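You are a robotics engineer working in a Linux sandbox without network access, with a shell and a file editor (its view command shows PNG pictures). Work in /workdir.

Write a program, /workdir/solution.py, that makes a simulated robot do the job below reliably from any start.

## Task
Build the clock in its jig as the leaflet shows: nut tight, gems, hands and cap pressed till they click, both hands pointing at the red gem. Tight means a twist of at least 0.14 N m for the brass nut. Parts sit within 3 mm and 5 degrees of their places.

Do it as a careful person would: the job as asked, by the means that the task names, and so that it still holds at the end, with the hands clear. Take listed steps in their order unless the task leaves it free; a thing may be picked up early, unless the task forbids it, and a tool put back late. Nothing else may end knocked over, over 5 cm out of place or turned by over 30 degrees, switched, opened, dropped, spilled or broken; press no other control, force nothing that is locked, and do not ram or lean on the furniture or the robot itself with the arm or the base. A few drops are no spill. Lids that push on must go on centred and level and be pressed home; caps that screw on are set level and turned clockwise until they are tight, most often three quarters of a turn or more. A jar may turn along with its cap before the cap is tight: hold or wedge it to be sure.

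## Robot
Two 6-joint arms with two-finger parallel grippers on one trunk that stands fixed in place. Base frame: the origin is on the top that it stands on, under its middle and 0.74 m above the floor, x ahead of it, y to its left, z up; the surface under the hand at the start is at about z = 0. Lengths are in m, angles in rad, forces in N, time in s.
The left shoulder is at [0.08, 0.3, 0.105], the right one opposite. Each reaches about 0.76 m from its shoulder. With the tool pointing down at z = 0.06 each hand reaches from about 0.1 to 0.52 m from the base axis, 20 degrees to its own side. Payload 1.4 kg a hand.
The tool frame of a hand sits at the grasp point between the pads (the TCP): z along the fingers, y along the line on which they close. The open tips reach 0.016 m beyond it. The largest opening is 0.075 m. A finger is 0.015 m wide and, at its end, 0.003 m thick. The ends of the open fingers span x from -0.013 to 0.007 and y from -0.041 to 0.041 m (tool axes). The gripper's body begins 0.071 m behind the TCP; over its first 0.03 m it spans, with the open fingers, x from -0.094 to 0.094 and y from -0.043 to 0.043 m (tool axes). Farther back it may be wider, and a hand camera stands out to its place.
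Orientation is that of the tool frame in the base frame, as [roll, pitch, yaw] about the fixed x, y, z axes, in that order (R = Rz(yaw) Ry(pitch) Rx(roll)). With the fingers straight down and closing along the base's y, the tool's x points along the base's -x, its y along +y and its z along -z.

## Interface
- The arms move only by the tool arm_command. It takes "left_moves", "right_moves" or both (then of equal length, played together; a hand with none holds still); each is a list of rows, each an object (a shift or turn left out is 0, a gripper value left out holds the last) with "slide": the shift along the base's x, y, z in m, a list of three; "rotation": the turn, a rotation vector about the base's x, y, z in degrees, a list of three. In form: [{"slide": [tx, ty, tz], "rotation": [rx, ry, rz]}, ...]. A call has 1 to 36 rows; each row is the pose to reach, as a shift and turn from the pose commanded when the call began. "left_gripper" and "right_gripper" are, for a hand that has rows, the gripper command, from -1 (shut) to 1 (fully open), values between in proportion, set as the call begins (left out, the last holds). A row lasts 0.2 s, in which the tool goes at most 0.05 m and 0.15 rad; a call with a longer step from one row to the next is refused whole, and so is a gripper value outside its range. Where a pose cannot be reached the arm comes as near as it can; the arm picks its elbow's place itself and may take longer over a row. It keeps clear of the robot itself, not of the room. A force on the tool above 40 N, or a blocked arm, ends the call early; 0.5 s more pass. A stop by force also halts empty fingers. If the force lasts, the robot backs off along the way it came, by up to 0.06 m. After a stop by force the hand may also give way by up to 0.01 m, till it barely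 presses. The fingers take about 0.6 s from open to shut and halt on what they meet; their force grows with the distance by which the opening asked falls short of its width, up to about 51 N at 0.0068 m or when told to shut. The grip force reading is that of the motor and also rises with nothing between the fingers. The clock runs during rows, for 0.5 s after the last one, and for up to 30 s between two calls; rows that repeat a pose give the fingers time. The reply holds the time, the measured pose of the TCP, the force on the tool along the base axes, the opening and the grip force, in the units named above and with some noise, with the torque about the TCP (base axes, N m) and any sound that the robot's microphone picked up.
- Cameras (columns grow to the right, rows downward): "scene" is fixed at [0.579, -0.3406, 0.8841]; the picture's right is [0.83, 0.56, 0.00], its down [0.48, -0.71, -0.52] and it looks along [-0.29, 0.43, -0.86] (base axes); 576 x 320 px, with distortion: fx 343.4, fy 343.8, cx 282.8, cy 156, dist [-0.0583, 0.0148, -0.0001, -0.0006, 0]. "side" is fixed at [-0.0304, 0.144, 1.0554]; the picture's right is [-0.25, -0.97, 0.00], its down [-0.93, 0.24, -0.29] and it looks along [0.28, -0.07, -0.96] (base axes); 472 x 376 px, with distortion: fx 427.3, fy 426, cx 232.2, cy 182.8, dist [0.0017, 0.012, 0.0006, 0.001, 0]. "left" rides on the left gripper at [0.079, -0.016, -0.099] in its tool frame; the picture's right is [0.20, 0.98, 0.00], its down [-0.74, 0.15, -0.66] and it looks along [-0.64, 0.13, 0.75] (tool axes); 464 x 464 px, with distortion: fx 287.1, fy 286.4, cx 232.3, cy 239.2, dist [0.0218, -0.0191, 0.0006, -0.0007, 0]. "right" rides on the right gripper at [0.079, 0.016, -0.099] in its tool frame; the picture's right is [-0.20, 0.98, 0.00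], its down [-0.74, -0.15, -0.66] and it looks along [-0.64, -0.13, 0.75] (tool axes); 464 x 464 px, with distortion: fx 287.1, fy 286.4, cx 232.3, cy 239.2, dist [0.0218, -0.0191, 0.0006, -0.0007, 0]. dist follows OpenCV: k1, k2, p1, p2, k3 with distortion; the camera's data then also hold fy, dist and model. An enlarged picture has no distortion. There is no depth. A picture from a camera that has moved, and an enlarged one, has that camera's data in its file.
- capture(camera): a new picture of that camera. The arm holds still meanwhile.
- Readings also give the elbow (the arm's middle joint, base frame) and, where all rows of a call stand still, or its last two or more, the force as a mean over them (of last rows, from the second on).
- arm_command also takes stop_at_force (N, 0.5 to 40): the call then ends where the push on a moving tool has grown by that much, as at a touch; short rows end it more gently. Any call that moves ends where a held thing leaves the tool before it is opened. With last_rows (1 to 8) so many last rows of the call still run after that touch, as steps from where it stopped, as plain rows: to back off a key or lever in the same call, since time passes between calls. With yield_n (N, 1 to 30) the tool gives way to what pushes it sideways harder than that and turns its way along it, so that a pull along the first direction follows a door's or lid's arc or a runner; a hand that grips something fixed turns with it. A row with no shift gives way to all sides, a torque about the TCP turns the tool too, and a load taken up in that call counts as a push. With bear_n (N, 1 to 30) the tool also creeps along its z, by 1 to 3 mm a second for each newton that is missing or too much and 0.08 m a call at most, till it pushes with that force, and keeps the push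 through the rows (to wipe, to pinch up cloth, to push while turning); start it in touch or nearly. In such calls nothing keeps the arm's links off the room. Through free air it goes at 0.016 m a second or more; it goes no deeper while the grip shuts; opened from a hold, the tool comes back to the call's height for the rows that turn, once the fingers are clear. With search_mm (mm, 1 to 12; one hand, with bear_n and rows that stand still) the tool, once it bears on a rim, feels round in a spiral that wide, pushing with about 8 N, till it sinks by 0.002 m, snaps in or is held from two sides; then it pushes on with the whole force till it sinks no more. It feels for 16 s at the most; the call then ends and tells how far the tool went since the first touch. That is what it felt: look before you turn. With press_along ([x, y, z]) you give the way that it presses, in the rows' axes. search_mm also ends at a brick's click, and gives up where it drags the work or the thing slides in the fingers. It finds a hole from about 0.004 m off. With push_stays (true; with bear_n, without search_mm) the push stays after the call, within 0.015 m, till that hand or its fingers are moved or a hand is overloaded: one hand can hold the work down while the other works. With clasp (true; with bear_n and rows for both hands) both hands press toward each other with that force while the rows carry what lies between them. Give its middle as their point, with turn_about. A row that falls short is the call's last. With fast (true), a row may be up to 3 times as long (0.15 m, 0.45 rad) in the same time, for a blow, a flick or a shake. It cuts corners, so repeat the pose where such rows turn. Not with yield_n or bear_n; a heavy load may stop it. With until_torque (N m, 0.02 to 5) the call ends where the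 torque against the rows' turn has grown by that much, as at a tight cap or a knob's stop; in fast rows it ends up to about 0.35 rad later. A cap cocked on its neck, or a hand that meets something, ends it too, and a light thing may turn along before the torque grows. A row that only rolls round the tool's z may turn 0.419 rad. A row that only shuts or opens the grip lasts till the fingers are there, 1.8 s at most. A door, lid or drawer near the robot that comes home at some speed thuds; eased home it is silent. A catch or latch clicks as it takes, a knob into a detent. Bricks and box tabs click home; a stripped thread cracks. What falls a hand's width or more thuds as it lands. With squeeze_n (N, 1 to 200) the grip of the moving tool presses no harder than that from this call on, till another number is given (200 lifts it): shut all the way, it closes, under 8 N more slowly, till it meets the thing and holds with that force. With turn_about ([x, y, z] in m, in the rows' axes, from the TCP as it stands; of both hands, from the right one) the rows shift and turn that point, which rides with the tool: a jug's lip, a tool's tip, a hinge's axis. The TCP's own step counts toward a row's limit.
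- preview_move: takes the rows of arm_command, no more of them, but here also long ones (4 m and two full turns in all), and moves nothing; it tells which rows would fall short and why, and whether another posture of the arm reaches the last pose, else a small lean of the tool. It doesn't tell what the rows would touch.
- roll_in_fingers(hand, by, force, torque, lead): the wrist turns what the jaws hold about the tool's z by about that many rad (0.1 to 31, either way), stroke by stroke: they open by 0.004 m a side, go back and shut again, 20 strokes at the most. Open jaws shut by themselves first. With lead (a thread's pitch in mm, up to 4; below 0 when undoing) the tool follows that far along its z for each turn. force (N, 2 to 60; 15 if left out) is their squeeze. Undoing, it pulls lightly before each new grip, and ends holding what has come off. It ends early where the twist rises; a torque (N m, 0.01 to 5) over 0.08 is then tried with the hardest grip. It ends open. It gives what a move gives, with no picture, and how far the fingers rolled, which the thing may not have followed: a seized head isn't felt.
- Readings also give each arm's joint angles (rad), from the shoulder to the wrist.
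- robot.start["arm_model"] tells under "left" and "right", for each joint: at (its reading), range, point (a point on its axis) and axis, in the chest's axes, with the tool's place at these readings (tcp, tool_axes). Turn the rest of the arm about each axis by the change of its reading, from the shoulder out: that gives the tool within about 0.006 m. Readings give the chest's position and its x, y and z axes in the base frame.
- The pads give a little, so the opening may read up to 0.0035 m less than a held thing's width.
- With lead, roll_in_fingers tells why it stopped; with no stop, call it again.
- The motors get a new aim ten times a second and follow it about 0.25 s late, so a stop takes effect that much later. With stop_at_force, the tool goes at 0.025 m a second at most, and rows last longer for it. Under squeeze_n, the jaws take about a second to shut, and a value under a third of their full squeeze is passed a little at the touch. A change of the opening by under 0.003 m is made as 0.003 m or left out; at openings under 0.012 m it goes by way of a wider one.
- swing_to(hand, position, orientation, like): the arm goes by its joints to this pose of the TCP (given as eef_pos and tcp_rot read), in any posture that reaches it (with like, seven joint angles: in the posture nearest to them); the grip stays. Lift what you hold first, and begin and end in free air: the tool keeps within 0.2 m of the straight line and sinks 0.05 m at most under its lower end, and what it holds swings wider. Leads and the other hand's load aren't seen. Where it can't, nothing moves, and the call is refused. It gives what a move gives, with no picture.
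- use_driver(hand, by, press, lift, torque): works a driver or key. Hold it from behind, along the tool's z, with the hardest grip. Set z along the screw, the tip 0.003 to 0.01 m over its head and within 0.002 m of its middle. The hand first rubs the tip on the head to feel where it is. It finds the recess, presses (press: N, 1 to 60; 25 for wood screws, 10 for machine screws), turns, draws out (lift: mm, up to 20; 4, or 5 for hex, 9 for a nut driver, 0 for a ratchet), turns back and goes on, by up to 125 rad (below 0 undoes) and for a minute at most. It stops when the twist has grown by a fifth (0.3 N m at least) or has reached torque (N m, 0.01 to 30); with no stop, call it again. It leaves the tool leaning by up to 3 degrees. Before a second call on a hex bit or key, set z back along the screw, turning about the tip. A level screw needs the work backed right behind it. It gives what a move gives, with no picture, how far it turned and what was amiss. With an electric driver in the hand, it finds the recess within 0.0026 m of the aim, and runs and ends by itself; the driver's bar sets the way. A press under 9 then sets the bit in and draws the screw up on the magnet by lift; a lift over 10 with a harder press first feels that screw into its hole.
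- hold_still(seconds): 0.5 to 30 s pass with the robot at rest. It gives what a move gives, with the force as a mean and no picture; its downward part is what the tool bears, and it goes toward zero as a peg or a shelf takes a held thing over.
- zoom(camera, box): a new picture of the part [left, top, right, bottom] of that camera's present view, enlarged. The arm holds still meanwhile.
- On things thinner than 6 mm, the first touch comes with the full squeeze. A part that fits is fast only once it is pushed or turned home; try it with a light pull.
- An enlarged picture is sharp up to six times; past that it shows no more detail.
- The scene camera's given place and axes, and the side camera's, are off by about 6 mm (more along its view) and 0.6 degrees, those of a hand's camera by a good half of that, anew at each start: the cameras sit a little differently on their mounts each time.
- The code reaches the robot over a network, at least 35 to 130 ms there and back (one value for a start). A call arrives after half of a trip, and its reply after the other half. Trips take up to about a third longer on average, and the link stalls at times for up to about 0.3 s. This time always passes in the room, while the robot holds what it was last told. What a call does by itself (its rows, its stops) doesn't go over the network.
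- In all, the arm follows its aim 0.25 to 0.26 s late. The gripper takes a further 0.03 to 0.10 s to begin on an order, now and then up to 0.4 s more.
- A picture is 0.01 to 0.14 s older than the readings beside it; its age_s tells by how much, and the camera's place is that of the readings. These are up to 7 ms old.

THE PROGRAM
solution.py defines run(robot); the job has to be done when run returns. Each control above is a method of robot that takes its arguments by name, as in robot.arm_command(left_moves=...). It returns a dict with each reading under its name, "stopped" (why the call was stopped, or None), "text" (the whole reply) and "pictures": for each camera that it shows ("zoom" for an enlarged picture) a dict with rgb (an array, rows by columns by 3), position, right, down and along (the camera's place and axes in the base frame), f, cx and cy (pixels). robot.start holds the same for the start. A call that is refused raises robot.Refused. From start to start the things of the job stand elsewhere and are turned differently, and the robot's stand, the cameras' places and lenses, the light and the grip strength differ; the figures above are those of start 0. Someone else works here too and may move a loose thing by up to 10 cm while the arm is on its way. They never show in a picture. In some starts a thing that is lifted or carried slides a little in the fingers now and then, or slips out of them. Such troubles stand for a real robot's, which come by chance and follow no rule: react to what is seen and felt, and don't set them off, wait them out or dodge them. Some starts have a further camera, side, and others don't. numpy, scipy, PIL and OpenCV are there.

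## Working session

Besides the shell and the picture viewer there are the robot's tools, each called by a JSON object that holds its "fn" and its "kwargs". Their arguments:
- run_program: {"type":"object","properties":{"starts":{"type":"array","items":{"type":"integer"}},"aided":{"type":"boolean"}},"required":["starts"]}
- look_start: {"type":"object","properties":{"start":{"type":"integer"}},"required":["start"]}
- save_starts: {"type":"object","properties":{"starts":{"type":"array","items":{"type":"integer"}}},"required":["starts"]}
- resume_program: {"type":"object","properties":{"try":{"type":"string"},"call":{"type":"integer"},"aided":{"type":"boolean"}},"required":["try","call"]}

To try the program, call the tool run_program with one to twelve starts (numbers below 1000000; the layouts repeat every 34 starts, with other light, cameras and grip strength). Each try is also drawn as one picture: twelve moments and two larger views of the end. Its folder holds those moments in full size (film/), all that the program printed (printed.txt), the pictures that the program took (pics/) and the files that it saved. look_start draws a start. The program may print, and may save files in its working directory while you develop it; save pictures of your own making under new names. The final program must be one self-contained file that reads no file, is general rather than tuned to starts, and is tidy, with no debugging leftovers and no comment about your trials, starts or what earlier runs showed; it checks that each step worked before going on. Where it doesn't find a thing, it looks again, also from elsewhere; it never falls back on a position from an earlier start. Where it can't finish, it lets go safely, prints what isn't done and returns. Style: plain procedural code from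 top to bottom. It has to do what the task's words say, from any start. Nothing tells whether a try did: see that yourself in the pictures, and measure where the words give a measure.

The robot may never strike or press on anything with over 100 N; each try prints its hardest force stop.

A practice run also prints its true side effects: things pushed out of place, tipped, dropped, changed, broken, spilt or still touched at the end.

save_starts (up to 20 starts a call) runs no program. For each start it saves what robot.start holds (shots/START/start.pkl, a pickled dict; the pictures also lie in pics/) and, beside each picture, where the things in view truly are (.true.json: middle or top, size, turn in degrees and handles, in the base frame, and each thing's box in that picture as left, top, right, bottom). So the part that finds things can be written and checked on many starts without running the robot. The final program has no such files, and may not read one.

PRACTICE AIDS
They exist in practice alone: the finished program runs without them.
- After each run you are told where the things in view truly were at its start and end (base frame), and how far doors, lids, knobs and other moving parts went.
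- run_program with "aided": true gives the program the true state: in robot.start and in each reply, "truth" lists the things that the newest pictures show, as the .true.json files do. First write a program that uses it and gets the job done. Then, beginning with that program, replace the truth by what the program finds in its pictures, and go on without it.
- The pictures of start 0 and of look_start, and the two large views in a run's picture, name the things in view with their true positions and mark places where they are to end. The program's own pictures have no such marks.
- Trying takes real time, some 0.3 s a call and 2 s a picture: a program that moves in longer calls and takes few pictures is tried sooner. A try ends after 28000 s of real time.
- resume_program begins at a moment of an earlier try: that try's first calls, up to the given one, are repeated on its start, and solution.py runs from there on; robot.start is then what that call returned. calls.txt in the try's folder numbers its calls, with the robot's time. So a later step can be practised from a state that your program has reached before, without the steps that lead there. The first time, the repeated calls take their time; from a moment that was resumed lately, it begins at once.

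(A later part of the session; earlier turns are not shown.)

```bash
cd /workdir; cat src/70_handle.py src/90_job.py
```

```text
# ---------------------------------------------------------------- picking up and laying down

STILL = [np.zeros(6)]
holding = {hand: None for hand in HANDS}
depth_errors = {hand: [] for hand in HANDS}  # how far from its true place the camera has seen a gripped part, in the tool frame


def gap_of(hand):
    return reading[hand + "_finger_gap"]


def set_gap(hand, gap, squeeze=200):
    return command(hand, STILL * 3, gap=gap, squeeze_n=squeeze)


def press(hand, force, search=None, rows=10):
    """Bears down, with a search after feeling round for a way in."""
    options = {"search_mm": search} if search else {}
    command(hand, STILL * (4 if search else rows), bear_n=force, press_along=[0, 0, -1], **options)


def span_of(kind):
    """The middle of the part in its own frame, and how far it reaches from there."""
    corners = corners_of(kind)
    middle = (corners.min(0) + corners.max(0)) / 2
    return middle, np.linalg.norm(corners - middle, axis=1).max()


def inspect(hand, thing):
    """Takes a close look at a resting part. Returns whether it is there."""
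    (middle, span), floors = span_of(thing.kind), floor_map()
    for reach in (0.013, 0.026):
        view = close_up(hand, placed(thing.T, middle), span + reach + 0.003)
        found = examine(view, thing, reach, floors)
        twins = [twin for twin in all_but(thing) if found and twin.kind in TUMBLING and np.linalg.norm(centre(twin) - centre(found)) < 0.011]
        if found and not any(twin.fixed for twin in twins):
            log("inspect", hand, found.kind, found.T, "q", found.quality, "s", found.score, "moved", (centre(found) - centre(thing)) / MM, "sunk", found.sunk / MM)
            if not (found.kind == "gem" and thing.kind in GEMS and tilt_of(found.T) > 45 * DEG):
                thing.kind = found.kind
            trim[hand] += found.sunk
            thing.T = shifted(found.T, found.sunk * UP)
            for twin in twins:
                forget(twin)
            return True
        log("inspect failed", thing.kind, found and (found.quality, found.score))
    return False


def look_alikes(kind):
    return [kind, "gem"] if kind in TUMBLING else [kind]


def look_for(thing, within):
    """Looks round the place where a part has gone from."""
    forget(thing)
    search(look_alikes(thing.kind), centre(thing), within=within)


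def look_afresh(thing):
    """Forgets a part and its loose neighbours, and notes them anew from nearby."""
    for rest in loose(*SMALL):
        if np.linalg.norm(centre(rest) - centre(thing)) < 0.05:
            forget(rest)
    look_for(thing, 0.08)


def look_for_fallen(thing):
    fallen.update(look_alikes(thing.kind))
    look_for(thing, 0.15)


def reach_for(hand, T):
    miss = difference(T, tool(hand))
    if np.linalg.norm(miss[3:]) > 0.015 or np.linalg.norm(miss[:3]) > 12 * DEG:
        park(partner(hand))
        travel(hand, T, holding[hand])
    settle(hand, T, 4 * MM, 4 * MM)


def shut_on(hand, kind, doubt):
    """Shuts gently, so that a part that is met badly doesn't shoot off, and then with the part's squeeze. Returns whether it is gripped."""
    hardest = GRIPS[kind][2]
    for squeeze in sorted({7, hardest}):
        set_gap(hand, 0.0, squeeze)
        log("gap", kind, squeeze, gap_of(hand) / MM)
        if not (-3.8 if squeeze == hardest else -2.4) * MM - doubt / 3 < gap_of(hand) - width_of(kind) < 1.5 * MM + doubt:
            return False
    return True


def come_down(hand, T):
    """Takes the fingers down round a part. Tips that meet the floor when they are nearly there rest on it lightly."""
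    settle(hand, shifted(T, 0.012 * UP), 2 * MM, 5 * MM)
    try:
        return settle(hand, T, 1.6 * MM, 0.9 * MM)
    except Trouble:
        if np.linalg.norm((tool(hand) - T)[:3, 3]) > 4 * MM:
            raise
    press(hand, 1)
    return True


def lift(held):
    """Lifts the part. Where it comes off a post and the board doesn't stay behind, it is put back and False is returned."""
    hand, start, slack = held.hand, tool(held.hand), [1 * DEG, 1 * DEG, 4 * DEG, 4 * MM, 4 * MM, 1 * MM]
    on_post = held.thing.T[2, 3] > POST_TOP - 2 * MM and any(lies_on(board, held.thing) for board in all_of("board"))
    before = fit([take(hand)], SHAPES["board"], the("board").T, slack, 8 * MM) if on_post else None
    rise(hand, HOVER)
    if on_post and before.quality > 0.6 and fit([take(hand)], SHAPES["board"], before.T, slack, 4 * MM).quality < 0.6 * before.quality:
        log("BOARD came along", before.quality)
        settle(hand, shifted(start, 5 * MM * UP), 1.5 * MM, 2 * MM)
        press(hand, 2)
        let_go(held, HOVER)
        return False
    return True


def pick_up(thing, pick, step):
    """Grips and lifts the part. Returns how it is held, or None where it isn't as it was thought to be."""
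    kind = thing.kind
    for _ in range(4):
        hand = pick.hand
        log("plan", kind, thing.T, hand, pick.T, "lean", pick.lean / DEG, "direct", pick.direct, "rough", pick.rough, pick.total, "gap", pick.gap / MM)
        if opening[hand] != pick.gap:
            set_gap(hand, pick.gap)
        reach_for(hand, shifted(pick.T, hover(kind) * UP))
        if not inspect(hand, thing):
            false_sightings.append(centre(thing))
            look_for(thing, 0.12)
            return None
        if centre(thing)[2] < POST_TOP and not any(lies_on(tray, thing) for tray in all_of("tray")):
            view = take(hand)
            check_plates(view, thing)
            find_small([view])
            log("things", len(things))
        better = plan(thing, step)
        if thing.kind != kind or better is None:
            return None
        vars(pick).update(vars(better))
        miss = difference(shifted(pick.T, hover(kind) * UP), tool(hand))
        if pick.hand == hand and np.linalg.norm(miss[3:]) < 9 * MM and np.linalg.norm(miss[:3]) < 12 * DEG:
            break
    else:
        return None
    if opening[hand] != pick.gap:
        set_gap(hand, pick.gap)
    arrived = come_down(hand, pick.T)
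    if arrived and pick.higher == ON_FLOOR:
        press(hand, 2)
    log("arrived", arrived, dm(difference(pick.T, tool(hand))))
    if not (arrived and shut_on(hand, kind, 2.5 * MM * pick.rough)):
        set_gap(hand, pick.gap)
        rise(hand, hover(kind))
        return None
    inside = inverse(tool(hand)) @ thing.T
    squared = turn_onto(inside[:3, 2], inside[:3, 2] * [1, pick.rough, 1]) @ inside[:3, :3]
    holding[hand] = Record(hand=hand, thing=thing, pick=pick, direct=pick.direct, slid=False, error=np.median(depth_errors[hand] or [np.zeros(3)], axis=0),
                           inside=by_waist(kind, squared, placed(inside, waist(kind)) * [1, 0, 1]))
    if lift(holding[hand]):
        check_grip(holding[hand])
    return holding[hand]


def still_held(held):
    """The movement may also hang by the thinner parts of its shaft."""
    return gap_of(held.hand) > (0.5 * MM if held.thing.kind == "movement" else width_of(held.thing.kind) - 4.5 * MM)


def check_grip(held):
    """Looks how the part sits in the fingers now. Returns how clearly that shows, from 0 to 1."""
    hand, kind = held.hand, held.thing.kind
    if not still_held(held):
        raise Trouble(f"the {kind} slipped out of the fingers")
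    if kind == "movement" and gap_of(hand) < 5.5 * MM and not held.slid:
        held.inside, held.direct, held.slid = held.inside @ pose(None, -0.02 * UP), False, True
        raise Trouble("the movement has slid down in the fingers")
    middle, span = span_of(kind)
    view = close_up(hand, placed(tool(hand) @ held.inside, middle), span + 0.008)
    expected = view.tool @ by_waist(kind, held.inside[:3, :3], (placed(held.inside, waist(kind)) + held.error) * [1, 0, 1])
    slack = [1 * DEG, 3 * DEG, 5 * DEG if kind in POINTED else 1 * DEG, 1.5 * MM, 0.15 * MM, 2 * MM]
    found = fit_small(view, kind, expected, slack, 1.2 * MM, view.tool[:3, :3])
    if "hand" in kind:
        turned = [fit_small(view, kind, found.T @ level((0, 0, 0), yaw * DEG), slack, 1.2 * MM, view.tool[:3, :3]) for yaw in (-9, -4.5, 4.5, 9)]
        found = max([found] + turned, key=lambda found: found.quality)
    if found.quality < 0.5 or np.linalg.norm(centre(found) - placed(expected, waist(kind))) > 1.5 * MM:
        starts = [by_waist(kind, turn(view.tool[:3, 1] * tip * DEG) @ expected[:3, :3], placed(expected, waist(kind)) + view.tool[:3, :3] @ [x * MM, 0, z * MM])
                  for tip, x, z in ((0, -2.5, 0), (0, 2.5, 0), (0, 0, 2.5), (0, 0, -2.5), (-10, 0, 0), (10, 0, 0), (-22, 0, 0), (22, 0, 0))]
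        starts += [T for _, T in overlay(view, kind, [expected] + starts[4:], 6 * MM)[:2]]
        others = [fit_small(view, kind, T, slack, 1.5 * MM, view.tool[:3, :3], expected) for T in starts]
        found = max([found] + others, key=lambda found: found.quality + 0.2 * found.score - 12 * np.linalg.norm(centre(found) - placed(expected, waist(kind))))
    log("in hand", kind, "q", found.quality, "s", found.score, dm(difference(inverse(view.tool) @ found.T, held.inside)), placed(inverse(view.tool) @ found.T, waist(kind)) / MM)
    if "hand" in kind and placed(inverse(view.tool), centre(found))[2] > 19.5 * MM:  # a hub so far beyond the tips would not be held
        found.quality = 0.0
    if found.quality > 0.35:
        held.inside = shifted(inverse(view.tool) @ found.T, -held.error)
    held.thing.T = view.tool @ held.inside
    return found.quality


def let_go(held, height):
    held.thing.T = tool(held.hand) @ held.inside
    holding[held.hand] = None
    set_gap(held.hand, open_gap(held.thing.kind))
    rise(held.hand, height)


def lay_down(held):
    """Sets the part down gently on a free spot, or else where it came from."""
    hand, thing = held.hand, held.thing
    room = room_around(all_but(thing))
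    ways = (way_to_lay(hand, thing.kind, held.inside, free_spots(thing), room, 0.02, fall * MM) for fall in (0, 3, 7))
    way = next(filter(None, ways), held.pick)
    log("lay", way.T, way.T @ held.inside)
    thing.laid += 1
    reach_for(hand, shifted(way.T, HOVER * UP))
    check_grip(held)
    settle(hand, shifted(way.T, 6 * MM * UP), 2.5 * MM, 2 * MM)
    press(hand, 2)
    log("laid", dm(difference(tool(hand), way.T)), tool(hand) @ held.inside, reading[hand + "_contact_force"])
    let_go(held, hover(thing.kind))
    if not inspect(hand, thing):
        look_for(thing, 0.12)


def find_another(kinds):
    """Searches the table. Where that shows nothing, the part may have been taken for something else, so it starts afresh."""
    near = the("base").T[:3, 3] + [-0.12, -0.05, 0]
    if search(kinds, near, surveyed if "movement" in kinds else ()):
        return
    fallen.update(kinds)
    for _ in range(2):
        false_sightings.clear()
        things[:] = [thing for thing in things if thing.fixed or thing.kind not in SMALL]
        if search(kinds, near, spacing=0.26):
            return
    raise Missing(f"no {kinds[0]} was found")


def fetch(kind, step):
    """Finds a part of this kind and takes it so that it can go straight to a seat, laying it over if need be."""
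    kinds = look_alikes(kind)
    for _ in range(10):
        if not loose(*kinds):
            find_another(kinds)
        if min(centre(thing)[0] for thing in loose(*kinds)) < NEAR_BODY + 0.02:
            for hand in HANDS:
                park(hand)
        plans = [(pick, thing) for thing in loose(*kinds) if (pick := plan(thing, step))]
        if not plans:
            false_sightings.append(centre(loose(*kinds)[0]))
            look_afresh(loose(*kinds)[0])
            continue
        pick, thing = min(plans, key=lambda entry: entry[0].total + 5 * (entry[1].kind != kind))
        try:
            held = pick_up(thing, pick, step)
        finally:
            if not any(holding.values()):
                failed_picks.append(pick)
        if held and held.direct:
            return held
        if held:
            lay_down(held)
    raise Trouble(f"the {kind} could not be gripped")


def recover(keep):
    """After a mishap: lifts the hands, lays down what they hold unless it is to be kept, and looks for what fell."""
    for hand in HANDS:
        held = holding[hand]
        if held and not still_held(held):
            holding[hand], held.thing.T = None, tool(hand) @ held.inside
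            set_gap(hand, open_gap(held.thing.kind))
        if tool(hand)[2, 3] < 0.11:
            rise(hand, 0.03)
            check_plates(take(hand))
        if held and not holding[hand]:
            look_for_fallen(held.thing)
        elif held and not (keep and held.direct):
            lay_down(held)


# ---------------------------------------------------------------- the job

GEM_HOURS = {"red gem": (12,), "blue gem": (3, 6, 9), "green gem": (1, 4, 7, 10), "pink gem": (2, 5, 8, 11)}
JOB = ["movement", "rubber washer", "dial", "steel washer", "nut",
       *[kind for kind, hours in GEM_HOURS.items() for _ in hours], "hour hand", "minute hand", "cap"]
# On what a part goes, how it is lowered and checked, and in mm: how high its seat is on that, how far over the seat it enters, and is let go.
SEATS = {
    "movement": ("base", lower_movement, movement_is_in, 20, 20, 0),
    "rubber washer": ("base", lower_washer, washer_is_down, 36, 39, 21),
    "steel washer": ("dial", lower_washer, washer_is_down, 4, 31, 13),
    "nut": ("dial", lower_nut, nut_is_on, 6, 29, 6),
    **dict.fromkeys(GEM_HOURS, ("dial", press_in, has_clicked, 4, 4, 0)),
    "hour hand": ("dial", press_in, points_at_twelve, 14, 20.5, 0),
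    "minute hand": ("dial", press_in, points_at_twelve, 22, 12.5, 0),
    "cap": ("dial", press_in, has_clicked, 30, 4.5, 0),
}


def step_for(kind):
    host, lower, is_home, height, entry, drop = SEATS[kind]
    places = [turn(-UP * hour * np.pi / 6) @ [GEM_RING, 0, 0] for hour in GEM_HOURS[kind]] if kind in GEM_HOURS else [np.zeros(3)]
    seats = [level(place + height * MM * UP) for place in places]
    taken = [thing.T[:3, 3] for thing in all_of(kind) if thing.fixed]
    seats = [seat for seat in seats if all(np.linalg.norm((the(host).T @ seat)[:3, 3] - place) > 0.01 for place in taken)]
    return Record(host=the(host), seats=seats, seat=seats[0], entry=entry * MM, drop=drop * MM, lower=lower, is_home=is_home)


def do(item):
    if item == "dial":
        fit_dial()
    else:
        install(item, step_for(item))
    if item == "nut":
        checkpoint("nut on")
        tighten_nut()


def clear_hands():
    """Lays down what is still held, at the last try right where the hand is, and takes both hands away from the clock."""
    for hand in sorted(HANDS, key=lambda hand: (holding[hand] is None, hand == "left")):
        for tries_left in (2, 1, 0):
            try:
                if holding[hand] and not tries_left:
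                    press(hand, 2, rows=30)
                    let_go(holding[hand], HOVER)
                if tool(hand)[2, 3] < 0.1:
                    rise(hand, 0.04)
                if holding[hand] and still_held(holding[hand]):
                    lay_down(holding[hand])
                park(hand)
                break
            except Trouble as trouble:
                print(f"{hand} hand: {trouble}")


def run(given):
    global robot
    robot = given
    take_readings(robot.start)
    left_to_do = list(JOB)
    try:
        survey()
        checkpoint("survey")
        while left_to_do:
            do(left_to_do[0])
            checkpoint(left_to_do[0])
            left_to_do.pop(0)
    except Exception as trouble:  # whatever has gone wrong, the hands are still to be cleared
        print(f"Stopped: {trouble}.")
        log("STOPPED", trouble)
    clear_hands()
    print("Not done: " + ", ".join(flaws + left_to_do) if flaws + left_to_do else "The clock is built.")
```

```bash
cd /workdir; cat src/60_plan.py src/16_parts.py src/50_search.py
```

```text
# ---------------------------------------------------------------- choosing grasps

# Width between the pads, and how high over the part's underside the finger tips end, in mm; the squeeze in N.
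GRIPS = {"movement": (8, 19, 200), "rubber washer": (23.3, -2.5, 7), "steel washer": (22, -2.5, 20), "nut": (22, 1, 200),
         "hour hand": (14, 3, 200), "minute hand": (14, 2.8, 200), "cap": (13, 2.6, 200), **dict.fromkeys(GEMS, (16, 2.3, 200))}
HOVER, NEAR_BODY = 0.022, 0.22
ON_FLOOR = 3  # mm higher than that for a washer that lies flat: the tips then rest on its floor, and must be level to hold it
BLADE_IN_SIGHT = {"left": 5, "right": -5}  # degrees from straight ahead at which the camera sees a blade between the fingers

failed_picks = []


def width_of(kind):
    return GRIPS[kind][0] * MM


def hover(kind):
    """How far over its grasp the fingers are clear of the part."""
    return HOVER + 0.018 * (kind == "movement")


def open_gap(kind, spare=9):
    return width_of(kind) + (spare + 5 * (kind == "movement")) * MM


def grasp(kind, azimuth, lean, higher):
    """A pose of the tool in the part's frame."""
    R = hand_turn(azimuth, lean)
    across, depth = 0.0, 3.5 * MM
    if abs(lean) < 38 * DEG:
        across = np.clip(8 * np.sin(lean), -3, 3) * MM
        depth = (waist(kind)[2] - GRIPS[kind][1] * MM - (6.25 * MM - abs(across)) * abs(np.sin(lean))) / np.cos(lean)
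    return pose(R, waist(kind) - R @ [0.25 * MM + across, 0, 0.016 - depth + higher])


def strain(hand, T, rise, margin, care=7):
    """How awkward it is to hold T and to rise from it; infinite where the joints have less than margin left.

    care: how much it counts that the arm gets unsteady when it is stretched.
    """
    (q, low), (_, high) = joints_for(hand, T), joints_for(hand, shifted(T, rise * UP))
    room = min(low, high)
    stretched, cramped = np.linalg.norm((T[:3, 3] - ARM_BASE[hand])[:2]) - 0.44, 0.2 - np.linalg.norm(from_foot(T))
    return np.inf if room < margin else 2 * max(0.3 - room, 0) + 0.06 * abs(q[5]) + 0.15 * abs(q[4]) + care * max(stretched, 0) + 12 * max(cramped, 0)


def ways_to_pick(thing, room, rough):
    """Yields the grasps that can be reached, the easiest first. Rough ones take a tilted part as if it stood upright."""
    kind, T = thing.kind, thing.T
    if kind not in POINTED:
        T = pose(turn(UP * np.arctan2(T[1, 2], T[0, 2])) @ turn([0, tilt_of(T), 0]), T[:3, 3])
    frame = by_waist(kind, np.eye(3), centre(thing) - 3 * MM * UP) if rough else T
    heights = (0, 1, 2, 4, 5) if rough else (-2.5, 0, 1, 2, ON_FLOOR) if "washer" in kind else (0, 1, 2)
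    failed = [pick for pick in failed_picks if np.linalg.norm(pick.T[:3, 3] - centre(thing)) < 0.03]
    ways = []
    for azimuth in (-15, -5, 5, 15, 165, 180, 195) if "hand" in kind else range(0, 360, 15):
        for lean in range(-180, 180, 5):
            R = frame[:3, :3] @ hand_turn(azimuth * DEG, lean * DEG)
            if R[2, 2] < -np.cos(41 * DEG) and abs(R[2, 1]) < 0.2:
                G = frame @ grasp(kind, azimuth * DEG, lean * DEG, 0)
                for hand in HANDS:
                    cost = strain(hand, G, hover(kind), 0.06) + abs(lean) * DEG + 0.3 * tilt_of(-R) + 3 * abs(R[2, 1])
                    cost += 2 * hidden(room.fine, (G @ mount(hand))[:3, 3] + HOVER * UP, centre(thing)[None])[0]
                    if "hand" in kind:
                        cost += abs(lean) * DEG + 1.5 * abs(np.sin((azimuth + BLADE_IN_SIGHT[hand]) * DEG))
                    if np.linalg.norm((tool(hand) - G)[:3, 3]) < 0.05:
                        cost += 0.4 * np.linalg.norm(difference(tool(hand), G)[:3]) - 0.4
                    cost += sum(0.2 + 0.4 * (np.linalg.norm(difference(pick.T, G)[:3]) < 0.5) for pick in failed if pick.hand == hand)
                    ways += [(cost + max(0.4 * higher, 0.1 * higher) + 0.25 * abs(lean) * (higher == ON_FLOOR) + 0.04 * (15 - spare),
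                              hand, azimuth, lean, higher, spare) for higher in heights for spare in (15, 9, 6) if cost < np.inf]
    for cost, hand, azimuth, lean, higher, spare in sorted(ways):
        G, gap = frame @ grasp(kind, azimuth * DEG, lean * DEG, higher * MM), open_gap(kind, spare + 2 * rough)
        if fits(room, G, gap):
            yield Record(cost=cost, hand=hand, T=G, gap=gap, inside=inverse(G) @ T, lean=lean * DEG, rough=rough, higher=higher,
                         key=(hand, lean, azimuth * (rough or kind in POINTED)))


def way_to_set(hand, kind, inside, step, room, margin):
    """The easiest pose of the tool that puts the held part in one of the step's free seats, or None."""
    if tilt_of(-inside) > 38 * DEG:
        return None
    ways = []
    for seat in step.seats:
        for spin in [0] if kind in POINTED else range(0, 360, 10):
            spun = seat @ level((0, 0, 0), spin * DEG)
            T = step.host.T @ spun @ inverse(inside)
            ways.append(Record(cost=strain(hand, T, step.entry + 0.012, margin, 10 if kind in GEMS else 20), seat=seat, spun=spun, T=T))
    for way in sorted(ways, key=lambda way: way.cost):
        if way.cost < np.inf and fits(room, shifted(way.T, (step.drop + 4 * MM) * UP), open_gap(kind)):
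            return way
    return None


def free_spots(thing):
    """Free places that both arms reach, each with a cost.

    Gems and the cap go between the holes of the tray if they can. So does the steel washer, which hardly shows on the table.
    """
    def ranked(spots, margin):
        spots = spots[height_at(height_map(all_but(thing), margin), spots) < spots[:, 2] + MM]
        left, right = (np.linalg.norm(spots - ARM_BASE[hand], axis=1) for hand in HANDS)
        crowded = height_at(height_map(all_but(thing), 0.024), spots) > spots[:, 2] + MM
        chosen = []
        for spot in spots[np.argsort(np.maximum(left, right - 0.04) + np.maximum(0.18 - spots[:, 0], 0) + 0.04 * crowded)]:
            if len(chosen) < 6 and all(np.linalg.norm(spot - rest) > 0.035 for rest in chosen):
                chosen.append(spot)
        return [(0.05 * ((rank - thing.laid) % len(chosen)), spot) for rank, spot in enumerate(chosen)]

    on_table = ranked([0.29, 0.0, 0] + grid([0.15, 0.3, 0], 0.01), 0.04)
    if thing.kind not in TUMBLING + ("steel washer",) or not all_of("tray"):
        return on_table
    spots = [(x * MM, y * MM, 0) for x in (-20, 20) for y in (-40, 0, 40)] if thing.kind in TUMBLING else grid([0.04, 0.06, 0], 0.01)
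    return ranked(placed(the("tray").T, spots + TRAY_TOP * UP), 0.012) + [(cost + 6, spot) for cost, spot in on_table[:2]]


def way_to_lay(hand, kind, inside, spots, room, margin, fall=0.0):
    """A pose of the tool that lays the held part down in a way in which it rests, as upright as can be and handy for the left arm.

    fall: how far the part may have to drop where the finger tips meet the floor first.
    """
    ways = []
    for lean in np.arange(-45, 46, 1.5) * DEG:
        leaned = hand_turn(0, lean) @ inside[:3, :3]
        tilt = tilt_of(leaned)
        unrest = np.abs(tilt - np.array(SMALL[kind] if kind in TUMBLING else [0, 180]) * DEG).min()
        for cost, spot in spots if unrest < (4 if kind in GEMS else 55 if "washer" in kind else 30) * DEG else ():
            for heading in bearing_of(hand, spot) + np.arange(-105, 106, 15) * DEG:
                R = turn(UP * heading) @ leaned
                ahead = yaw_of(R) if kind in POINTED else np.arctan2(-R[1, 2], -R[0, 2])
                unhandy = abs(wrap(ahead - bearing_of("left", spot))) * (0.6 if kind in POINTED else 0.3 * np.sin(tilt))
                ways.append((cost + 2 * tilt + 4 * unrest + 0.3 * abs(lean) + unhandy, spot, R))
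    best = None
    for cost, spot, R in sorted(ways, key=lambda way: way[0]):
        if best and cost > best.cost:
            break
        T = by_waist(kind, R, spot * [1, 1, 0] + UP * waist_height(kind, R, spot[2], spot)) @ inverse(inside)
        cost += strain(hand, T, HOVER, margin)
        if cost < (best.cost if best else np.inf) and height_at(room.fine, placed(T @ inside, corners_of(kind))).max() < spot[2] + MM:
            if fits(room, shifted(T, (fall + (3 if "washer" in kind else 1) * MM) * UP), open_gap(kind)):
                best = Record(cost=cost, T=T)
    return best


def is_allowed(hand, T):
    """Asks whether the robot would let the hand come down to T, where that is near its body."""
    if T[0, 3] > NEAR_BODY:
        return True
    if np.linalg.norm((tool(partner(hand)) - T)[:3, 3]) < 0.1:
        return False
    T = shifted(T, -3 * MM * unit(from_foot(T)))
    steps = [difference(as_read(hand, at), read_pose[hand]) for at in way_to(hand, shifted(T, HOVER * UP), None, 0.3) + [T]]
    for before, step in zip(steps, steps[1:]):
        if np.linalg.norm((step - before)[:3]) > np.pi:  # a turn of more than half a circle has to go on the same way round
            step[:3] -= 2 * np.pi * unit(step[:3])
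    answer = call("preview_move", **{hand + "_moves": as_rows(steps)})["text"]
    log("preview", hand, T, answer[:200])
    return "would meet" not in answer and "no clear posture" not in answer


def best_pick(thing, step, room, rough):
    """A grasp that takes the part straight to a seat, else one that lays it down handier, else None."""
    picks, best, endings, asked = [], None, {}, {}

    def allowed(pick):
        way = (pick.hand, *pick.T[:3, :3].round(2).flat)
        if way not in asked:
            asked[way] = is_allowed(pick.hand, pick.T)
        return asked[way]

    for pick in ways_to_pick(thing, room, rough):
        if best and pick.cost > best.total:
            break
        picks.append(pick)
        if abs(pick.lean) < 33 * DEG and thing.kind != "gem" and not rough:
            if pick.key not in endings:
                endings[pick.key] = way_to_set(pick.hand, thing.kind, pick.inside, step, room, 0.08)
            pick.total, pick.direct = pick.cost + (endings[pick.key].cost if endings[pick.key] else np.inf), True
            if pick.total < (best.total if best else np.inf) and allowed(pick):
                best = pick
    if best and best.total < 1.6:
        return best
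    spots, tried = free_spots(thing), set()
    for pick in picks:
        if pick.key not in tried and len(tried) < 8 and allowed(pick):
            tried.add(pick.key)
            laying = way_to_lay(pick.hand, thing.kind, pick.inside, spots, room, 0.06)
            total = 1.0 + rough + 2 * ("washer" in thing.kind) + 0.5 * (pick.cost + laying.cost) if laying else np.inf
            if total < (best.total if best else np.inf):
                best = Record(**{**vars(pick), "total": total, "direct": False})
    return best


def plan(thing, step):
    """The best grasp, asking less of it and of the room round the hand where there is none."""
    for margin in (10 * MM, 3 * MM):
        room = room_around(all_but(thing), margin)
        pick = best_pick(thing, step, room, False) or thing.kind in TUMBLING and best_pick(thing, step, room, True)
        if pick:
            return pick
    return None

def gripper_shape(gap):
    """The two finger tips, the two finger roots and the body, in the tool frame."""
    def section(z, x0, x1, y0, y1):
        return [(x, gap / 2 / MM + y, z) for x in (x0, x1) for y in (y0, y1)]
    knee = section(-11.3, -28, 7, 0.65, 7.7)
    parts = (section(16, -6, 6.5, 0, 3) + knee, knee + section(-58, 7.5, 7.6, 3.9, 27) + section(-35, -53.6, -53, 3.4, 13) + section(-58, -53.6, -53, 3.4, 13))
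    return [solid("black", np.array(part) * [1, side, 1]) for part in parts for side in (1, -1)] + [prism(None, oblong(-94, 8, -72, 72), -100, -56)]


def gem_shape(colour):
    return [lathe("brass", (1.3, -4), (2.5, -2), (2.4, 0)), lathe("brass", (7.4, 0), (8, 0.6), (8, 8)),
            lathe(colour, (7.5, 8), (6.5, 10.7), (4, 13.2))]


def hand_shape(colour, bore, *half_blade):
    return [lathe(colour, (7, 0), (7, 8)), prism(colour, [*half_blade, *[(x, -y) for x, y in half_blade]], 1.3, 3.2), spot(None, bore, 8)]


BASE_TOP, TRAY_TOP, BOARD_TOP, POST_TOP, PEDESTAL_TOP = np.array([40, 12, 8, 18, 30]) * MM
GEM_RING, PEG_RADIUS, DIAL_RADIUS = np.array([76, 50, 95]) * MM
TRAY_HOLES = [(x, y, 12) for x in (-40, 0, 40) for y in (-60, -20, 20, 60)]
HALF_POCKET = [(24.5, 27.5), (8, 27.5), (8, 47.7), (-20, 47.7), (-20, 27.5), (-36.6, 27.5)]

SHAPES = {
    "base": [prism("pine", oblong(-94, 94, -94, 94), 4, 14), prism("oak", oblong(-75, 75, -75, 75, 12), 14, 39.3),
             mark(None, oblong(-75, 75, -75, 75, 12), 40), mark(None, HALF_POCKET + [(x, -y) for x, y in HALF_POCKET[::-1]], 39.5),
             lathe("brass", (2.2, 40), (2.2, 43), (1.2, 44.5), at=(50, 0)),
             *[prism(None, oblong(76, 91.6, -38, 38) @ turn(UP * k * np.pi / 2)[:2, :2], 14, 25) for k in range(4)]],
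    "tray": [prism("pine", oblong(-60, 60, -80, 80, 4), 0, 12), *[spot(None, 2.8, z, (x, y)) for x, y, z in TRAY_HOLES]],
    "board": [prism("pine", oblong(-56, 56, -111, 111), 0, 8)],
    "movement": [prism(None, oblong(-36, 24, -27, 27, 2.6), 0, 16), mark("label", oblong(-32.2, -20, -23.1, 23.1), 16.1),
                 lathe("brass", (4, 16), (4, 33), (3, 34)), lathe("steel", (2.5, 34), (2.5, 41.3), (1.8, 42)), lathe("steel", (1.25, 42), (1.25, 54.5))],
    "dial": [lathe(None, (95, 0), (95, 3.8)), mosaic("white", lambda r, a: r < 87.3, 4), mosaic("navy", lambda r, a: r < 64.4, 4),
             mosaic("yellow", lambda r, a: r < 47 + 10.5 * np.abs(np.sin(6 * a)) ** 1.5, 4),
             mosaic("orange", lambda r, a: r < 29.75 + 11.25 * np.abs(np.cos(6 * a)) ** 0.7, 4), mosaic("brown", lambda r, a: r < 19.4, 4)],
    "rubber washer": [lathe("rubber", (12, 0), (12, 4)), spot(None, 4.6, 4)],
    "steel washer": [lathe(None, (11.1, 0), (11.1, 1.8)), spot("steel", 11.1, 2), spot(None, 4.85, 2)],
    "nut": [lathe("brass", (10.3, 0), (10.9, 0.6), (10.9, 7.4), (10.3, 8)), spot(None, 4.85, 8)],
    "hour hand": hand_shape("black", 3.4, (6, 2.6), (27.7, 5.7), (42.5, 0.1)),
    "minute hand": hand_shape("pale", 1.3, (6, 2.6), (41, 4), (62.5, 0.1)),
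    "cap": [lathe("brass", (6.4, 0), (6.4, 8)), spot(None, 6.4, 8), lathe("purple", (5.8, 8), (5, 10.2), (3.1, 12.3))],
    **{colour + " gem": gem_shape(colour) for colour in ("red", "blue", "green", "pink")},
    "gem": gem_shape("jewel"),
    "pedestal": [lathe(None, (46, 0), (46, 30))],
    "leaflet": [prism(None, oblong(0.5 * z - 10, 200, -230, 230), 0, z + 10) for z in range(0, 280, 10)],
}


# ---------------------------------------------------------------- looking round

surveyed = []


def look_from_above(hand, point, aside=0.0):
    """A view of the point, or None where the arm doesn't get to one."""
    T = viewpoint(hand, point, room_around(things), aside=aside)
    if T is None:
        return None
    try:
        park(partner(hand))
        travel(hand, T)
    except Trouble as trouble:
        print(f"looking round: {trouble}")
        log("TROUBLE", "looking", trouble)
        rise(hand, 0.03)
        return None
    return take(hand)


def lies_on(plate, thing):
    return np.all(np.abs(placed(inverse(plate.T), centre(thing))[:2]) < corners_of(plate.kind).max(0)[:2])


def check_plates(view, fresh=None):
    """Takes the places of the tray and the board anew, for they slide. What lies on them moves along, but for a part just seen."""
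    for plate in loose(*PLATES):
        shape = SHAPES[plate.kind]
        if (plate.T[:3, 3] - view.eye) @ view.T[:3, 2] < 0.02 or share_in_sight(view, shape, plate.T) < 0.25:
            continue
        found = fit([view], shape, plate.T, [0.5 * DEG, 0.5 * DEG, 2 * DEG, 5 * MM, 5 * MM, 2 * MM], 7 * MM)
        pushed = refind(view, plate.kind, plate.T, LEVEL, 0.03)
        found = pushed if pushed and pushed.quality > found.quality + 0.15 else found
        log("plate", plate.kind, found is pushed, found.quality, dm(difference(found.T, plate.T)))
        if found.quality > 0.55:
            change = flat_at(found.T, 0) @ inverse(plate.T)
            for thing in [thing for thing in loose(*SMALL) if thing is not fresh and lies_on(plate, thing)] + [plate]:
                thing.T = change @ thing.T


def search(kinds, near, seen=(), within=1.0, spacing=0.31):
    """Looks over the table, nearest to a point first, till one more thing of these kinds is noted."""
    spots, floors = [0.28, the("base").T[1, 3], 0] + grid([0.24, 0.44, 0], 0.04), floor_map()
    spots[:, 2] = height_at(floors, spots)
    spots = spots[(spots[:, 2] < 0.05) & (np.linalg.norm((spots - near)[:, :2], axis=1) < within)]
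    views, known = list(seen), len(loose(*kinds))
    while len(loose(*kinds)) == known:
        for view in views:
            sight = spots - view.eye
            well_seen = in_sight(view, spots, 8 * MM) & (np.linalg.norm(sight, axis=1) < spacing) & (unit(sight) @ view.T[:3, 2] > 0.8)
            spots = spots[~well_seen | hidden(floors, view.eye, spots + 4 * MM * UP)]
        if not len(spots):
            return False
        spots = spots[np.argsort(np.linalg.norm((spots - near)[:, :2], axis=1))]
        spot, spots = spots[0], spots[1:]
        hand = min(HANDS, key=lambda hand: abs(np.linalg.norm(spot - ARM_BASE[hand]) - 0.25))
        views = list(filter(None, [look_from_above(hand, spot)]))
        for view in views:
            check_plates(view)
        for kind in set(kinds) & set(LARGE):
            find_large(views, kind, LEVEL)
        find_small(views, set(kinds) & fallen)
        log("search", kinds, spot / MM, len(views), [(thing.kind, where(thing.T)) for thing in loose(*kinds)])
    return True


def survey():
    """Calibrates both arms and their cameras, and notes where everything lies."""
    for hand in HANDS:
        mount_given[hand] = inverse(read_pose[hand]) @ camera_pose(robot.start["pictures"][hand])
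        first = view_of(hand, robot.start["pictures"][hand])
        lenses[hand] = Record(K=first.K, dist=first.dist, size=np.array(first.rgb.shape[1::-1]))
        follow(hand, [shifted(tool(hand), [-0.03, 0, 0.15 - tool(hand)[2, 3]])], gap=FULL_GAP)
    views = []
    for hand, bearings in (("right", (-10, 30, 70)), ("left", (-70, -30, 10, 50))):
        for bearing in np.array(bearings) * DEG:
            travel(hand, pose(hand_turn(bearing, 3 * DEG), placed(level(ARM_BASE[hand], bearing), [0.21, 0, 0.175])))
            views.append(take(hand))
        own = views[-len(bearings):]
        learn_colour_cast(own)
        find_fingers([refreshed(view) for view in own])
        if hand == "right":
            park(hand)
    for kind in ("base", "tray", "dial"):
        find_large([refreshed(view) for view in views], kind, ROUGH)
    base = the("base").T[:3, 3]
    # Only points to aim the cameras at: what the sweep did not show is first looked for beside the jig, then searched for everywhere.
    dial = the("dial").T[:3, 3] if all_of("dial") else base + [0.04, 0.27, 0.03]
    tray = the("tray").T[:3, 3] + TRAY_TOP * UP if all_of("tray") else base + [-0.04, -0.23, 0]
    board = base + [0.12, -0.24, BOARD_TOP]
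    for hand, point, aside in (("left", dial, 50), ("left", dial, -40), ("left", base + BASE_TOP * UP, 50), ("left", base + BASE_TOP * UP, -50),
                               ("left", tray, 0), ("left", board, 0), ("right", base + BASE_TOP * UP, 0), ("right", tray, -50),
                               ("right", tray, 50), ("right", board, 0), ("right", board + [-0.09, -0.13, 0], 0)):
        views += filter(None, [look_from_above(hand, point, aside * DEG)])
    take_bearings(views, (0.03, 6 * MM))
    for seen_from_afar in all_of("tray"):
        forget(seen_from_afar)
    for kind in ("dial", "tray", "board"):
        if not all_of(kind):
            find_large(views[7:], kind, LEVEL)
    take_bearings(views, (3 * MM,))
    for kind, near in (("dial", dial), ("tray", tray), ("board", board)):
        if not all_of(kind):
            search([kind], near)
    the("base").fixed = True
    find_leaflet(views)
    find_small(views)
    log("survey", [(thing.kind, where(thing.T)) for thing in things])
    surveyed.extend(views)
```

```bash
cd /workdir; for s in 217 219 222; do echo == $s; ls runs/062_start$s | head; cat runs/062_start$s/printed.txt; wc -l runs/062_start$s/calls.txt; ls runs/062_start$s/pics | tail -2; done; tail -90 runs/062_start222/calls.txt | cut -c1-260; cat pm.py; cat raw.py
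```

```text
== 217
calls.txt
film
film.png
pics
printed.txt
solution.py
green gem: something is in the way of the right hand
green gem: stopped in row 2 (right hand): the force on the tool passed its limit at 40 N (the readings are from after the stop); the commanded pose is now the measured one
green gem: the green gem could not be gripped
looking round: stopped in row 23 (right hand): the held thing left the tool; the commanded pose is now the measured one
Stopped: no green gem was found.
Not done: green gem, pink gem, pink gem, pink gem, pink gem, hour hand, minute hand, cap
1819 runs/062_start217/calls.txt
999_zoom.json
999_zoom.png
== 219
calls.txt
film
film.png
pics
printed.txt
solution.py
blue gem: the blue gem does not find its way in
green gem: the green gem does not find its way in
minute hand: the blade of the minute hand does not show between the fingers
cap: stopped in row 9 (left hand): the held thing left the tool; the commanded pose is now the measured one
cap: the cap could not be gripped
cap: the cap could not be gripped
cap: the cap could not be gripped
cap: the cap could not be gripped
cap: the cap could not be gripped
cap: the cap could not be gripped
cap: the cap could not be gripped
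Stopped: the cap could not be set in.
Not done: cap
2434 runs/062_start219/calls.txt
963_zoom.json
963_zoom.png
== 222
calls.txt
film
film.png
pics
printed.txt
solution.py
cap: something is in the way of the right hand
cap: something is in the way of the right hand
cap: something is in the way of the right hand
cap: something is in the way of the right hand
cap: something is in the way of the right hand
cap: something is in the way of the right hand
cap: something is in the way of the right hand
cap: something is in the way of the right hand
Stopped: the cap could not be set in.
right hand: something is in the way of the right hand
right hand: something is in the way of the right hand
Not done: cap
1085 runs/062_start222/calls.txt
993_zoom.json
993_zoom.png
996 1822.5 s arm_command
997 1822.5 s capture
998 1822.7 s zoom
999 1825.5 s arm_command
1000 1827.1 s arm_command
1001 1828.4 s arm_command
1002 1829.8 s arm_command
1003 1831.2 s arm_command
1004 1831.2 s capture
1005 1831.5 s zoom
1006 1834.6 s arm_command
1007 1841.7 s arm_command
1008 1849.4 s arm_command
1009 1849.5 s zoom
1010 1853.5 s arm_command
1011 1854.9 s arm_command
1012 1856.1 s arm_command
1013 1858.5 s arm_command
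1014 1860.2 s arm_command
1015 1860.2 s capture
1016 1861.6 s arm_command
1017 1861.7 s capture
1018 1861.8 s zoom
1019 1867.6 s arm_command
1020 1868.8 s arm_command
1021 1868.9 s zoom
1022 1870.3 s arm_command
1023 1871.5 s arm_command
1024 1873.0 s arm_command
1025 1873.1 s capture
1026 1877.4 s arm_command
1027 1877.5 s zoom
1028 1878.9 s arm_command
1029 1880.5 s arm_command
1030 1880.6 s capture
1031 1885.3 s arm_command
1032 1885.3 s zoom
1033 1887.0 s arm_command
1034 1888.2 s arm_command
1035 1889.4 s arm_command
1036 1891.0 s arm_command
1037 1891.1 s capture
1038 1897.4 s arm_command
1039 1897.5 s zoom
1040 1898.9 s arm_command
1041 1900.1 s arm_command
1042 1901.2 s arm_command
1043 1902.4 s arm_command
1044 1904.0 s arm_command
1045 1904.1 s capture
1046 1910.2 s arm_command
1047 1910.3 s zoom
1048 1911.7 s arm_command
1049 1912.9 s arm_command
1050 1914.6 s arm_command
1051 1914.7 s capture
1052 1919.3 s arm_command
1053 1919.4 s zoom
1054 1920.8 s arm_command
1055 1922.0 s arm_command
1056 1923.6 s arm_command
1057 1923.7 s capture
1058 1928.5 s arm_command
1059 1928.6 s zoom
1060 1930.0 s arm_command
1061 1931.2 s arm_command
1062 1932.3 s arm_command
1063 1933.9 s arm_command
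1064 1934.0 s capture
1065 1938.6 s arm_command
1066 1939.8 s arm_command
1067 1939.9 s zoom
1068 1941.3 s arm_command
1069 1943.1 s arm_command
1070 1948.1 s arm_command
1071 1948.1 s zoom
1072 1949.5 s arm_command
1073 1950.7 s arm_command
1074 1952.5 s arm_command
1075 1956.9 s arm_command
1076 1958.1 s arm_command
1077 1958.2 s zoom
1078 1959.7 s arm_command
1079 1960.9 s arm_command
1080 1962.1 s arm_command
1081 1968.6 s arm_command
1082 1970.0 s arm_command
1083 1971.4 s arm_command
1084 1973.2 s arm_command
1085 1980.9 s arm_command
# pm.py RUN from to [size] [cols] [filter]: montage of raw pictures of a run -> v/a.png
import sys,glob,os,cv2,numpy as np
run=sys.argv[1]; a,b=int(sys.argv[2]),int(sys.argv[3]); sz=int(sys.argv[4]) if len(sys.argv)>4 else 240; cols=int(sys.argv[5]) if len(sys.argv)>5 else 6
flt=sys.argv[6] if len(sys.argv)>6 else ''
fs=sorted((int(os.path.basename(f).split('_')[0]),f) for f in glob.glob(f'runs/{run}/pics/*.png'))
fs=[(n,f) for n,f in fs if a<=n<=b and flt in os.path.basename(f)]
ims=[]
for n,f in fs:
    im=cv2.resize(cv2.imread(f),(sz,sz),interpolation=cv2.INTER_AREA); cv2.putText(im,os.path.basename(f)[:-4],(3,14),0,0.45,(0,255,255),1); ims.append(im)
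M=np.zeros(((len(ims)+cols-1)//cols*sz,cols*sz,3),np.uint8)
for i,im in enumerate(ims): r,c=divmod(i,cols); M[r*sz:(r+1)*sz,c*sz:(c+1)*sz]=im
cv2.imwrite('v/a.png',M); print(len(ims),M.shape)
# views of stripped runs, rebuilt from the pictures' camera data: from raw import *
from vis import *
import os
def pic(run,f):
    d=json.load(open(f[:-4]+'.json')); d['rgb']=cv2.imread(f)[:,:,::-1].copy(); return d
def files(run): return sorted((int(os.path.basename(f).split('_')[0]),f) for f in glob.glob(f'/workdir/runs/{run}/pics/*.png') if not os.path.basename(f).startswith('000'))
def start_of(run):
    if os.path.exists(f'/workdir/runs/{run}/rec.pkl'): return pickle.load(open(f'/workdir/runs/{run}/rec.pkl','rb'))
    return pickle.load(open(f'/workdir/shots/{run.split("start")[1]}/start.pkl','rb'))
def reset(run):
    things.clear(); fixes.clear(); table_colour.clear(); false_sightings.clear(); fallen.clear()
    for h in HANDS: arm_error[h][:]=0; mount_error[h][:]=0; trim[h]=0
    begin(start_of(run))
def raw_view(run,n,gap=0.075,hand=None):
    f=dict(files(run))[n]; p=pic(run,f); h=hand or os.path.basename(f)[:-4].split('_')[1]
    C=camera_pose(p)
    if 'zoom' in f:
        assert hand
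    read_pose[h]=C@inverse(mount_given[h]); reading[h+'_finger_gap']=gap
    return view_of(h,p)
def sweep(run):
    reset(run); fs=files(run); views=[]
    for part in (fs[:3],fs[3:7]):
        own=[raw_view(run,n) for n,_ in part]; views+=own
        learn_colour_cast(own); find_fingers([refreshed(v) for v in own])
    return [refreshed(v) for v in views]
```

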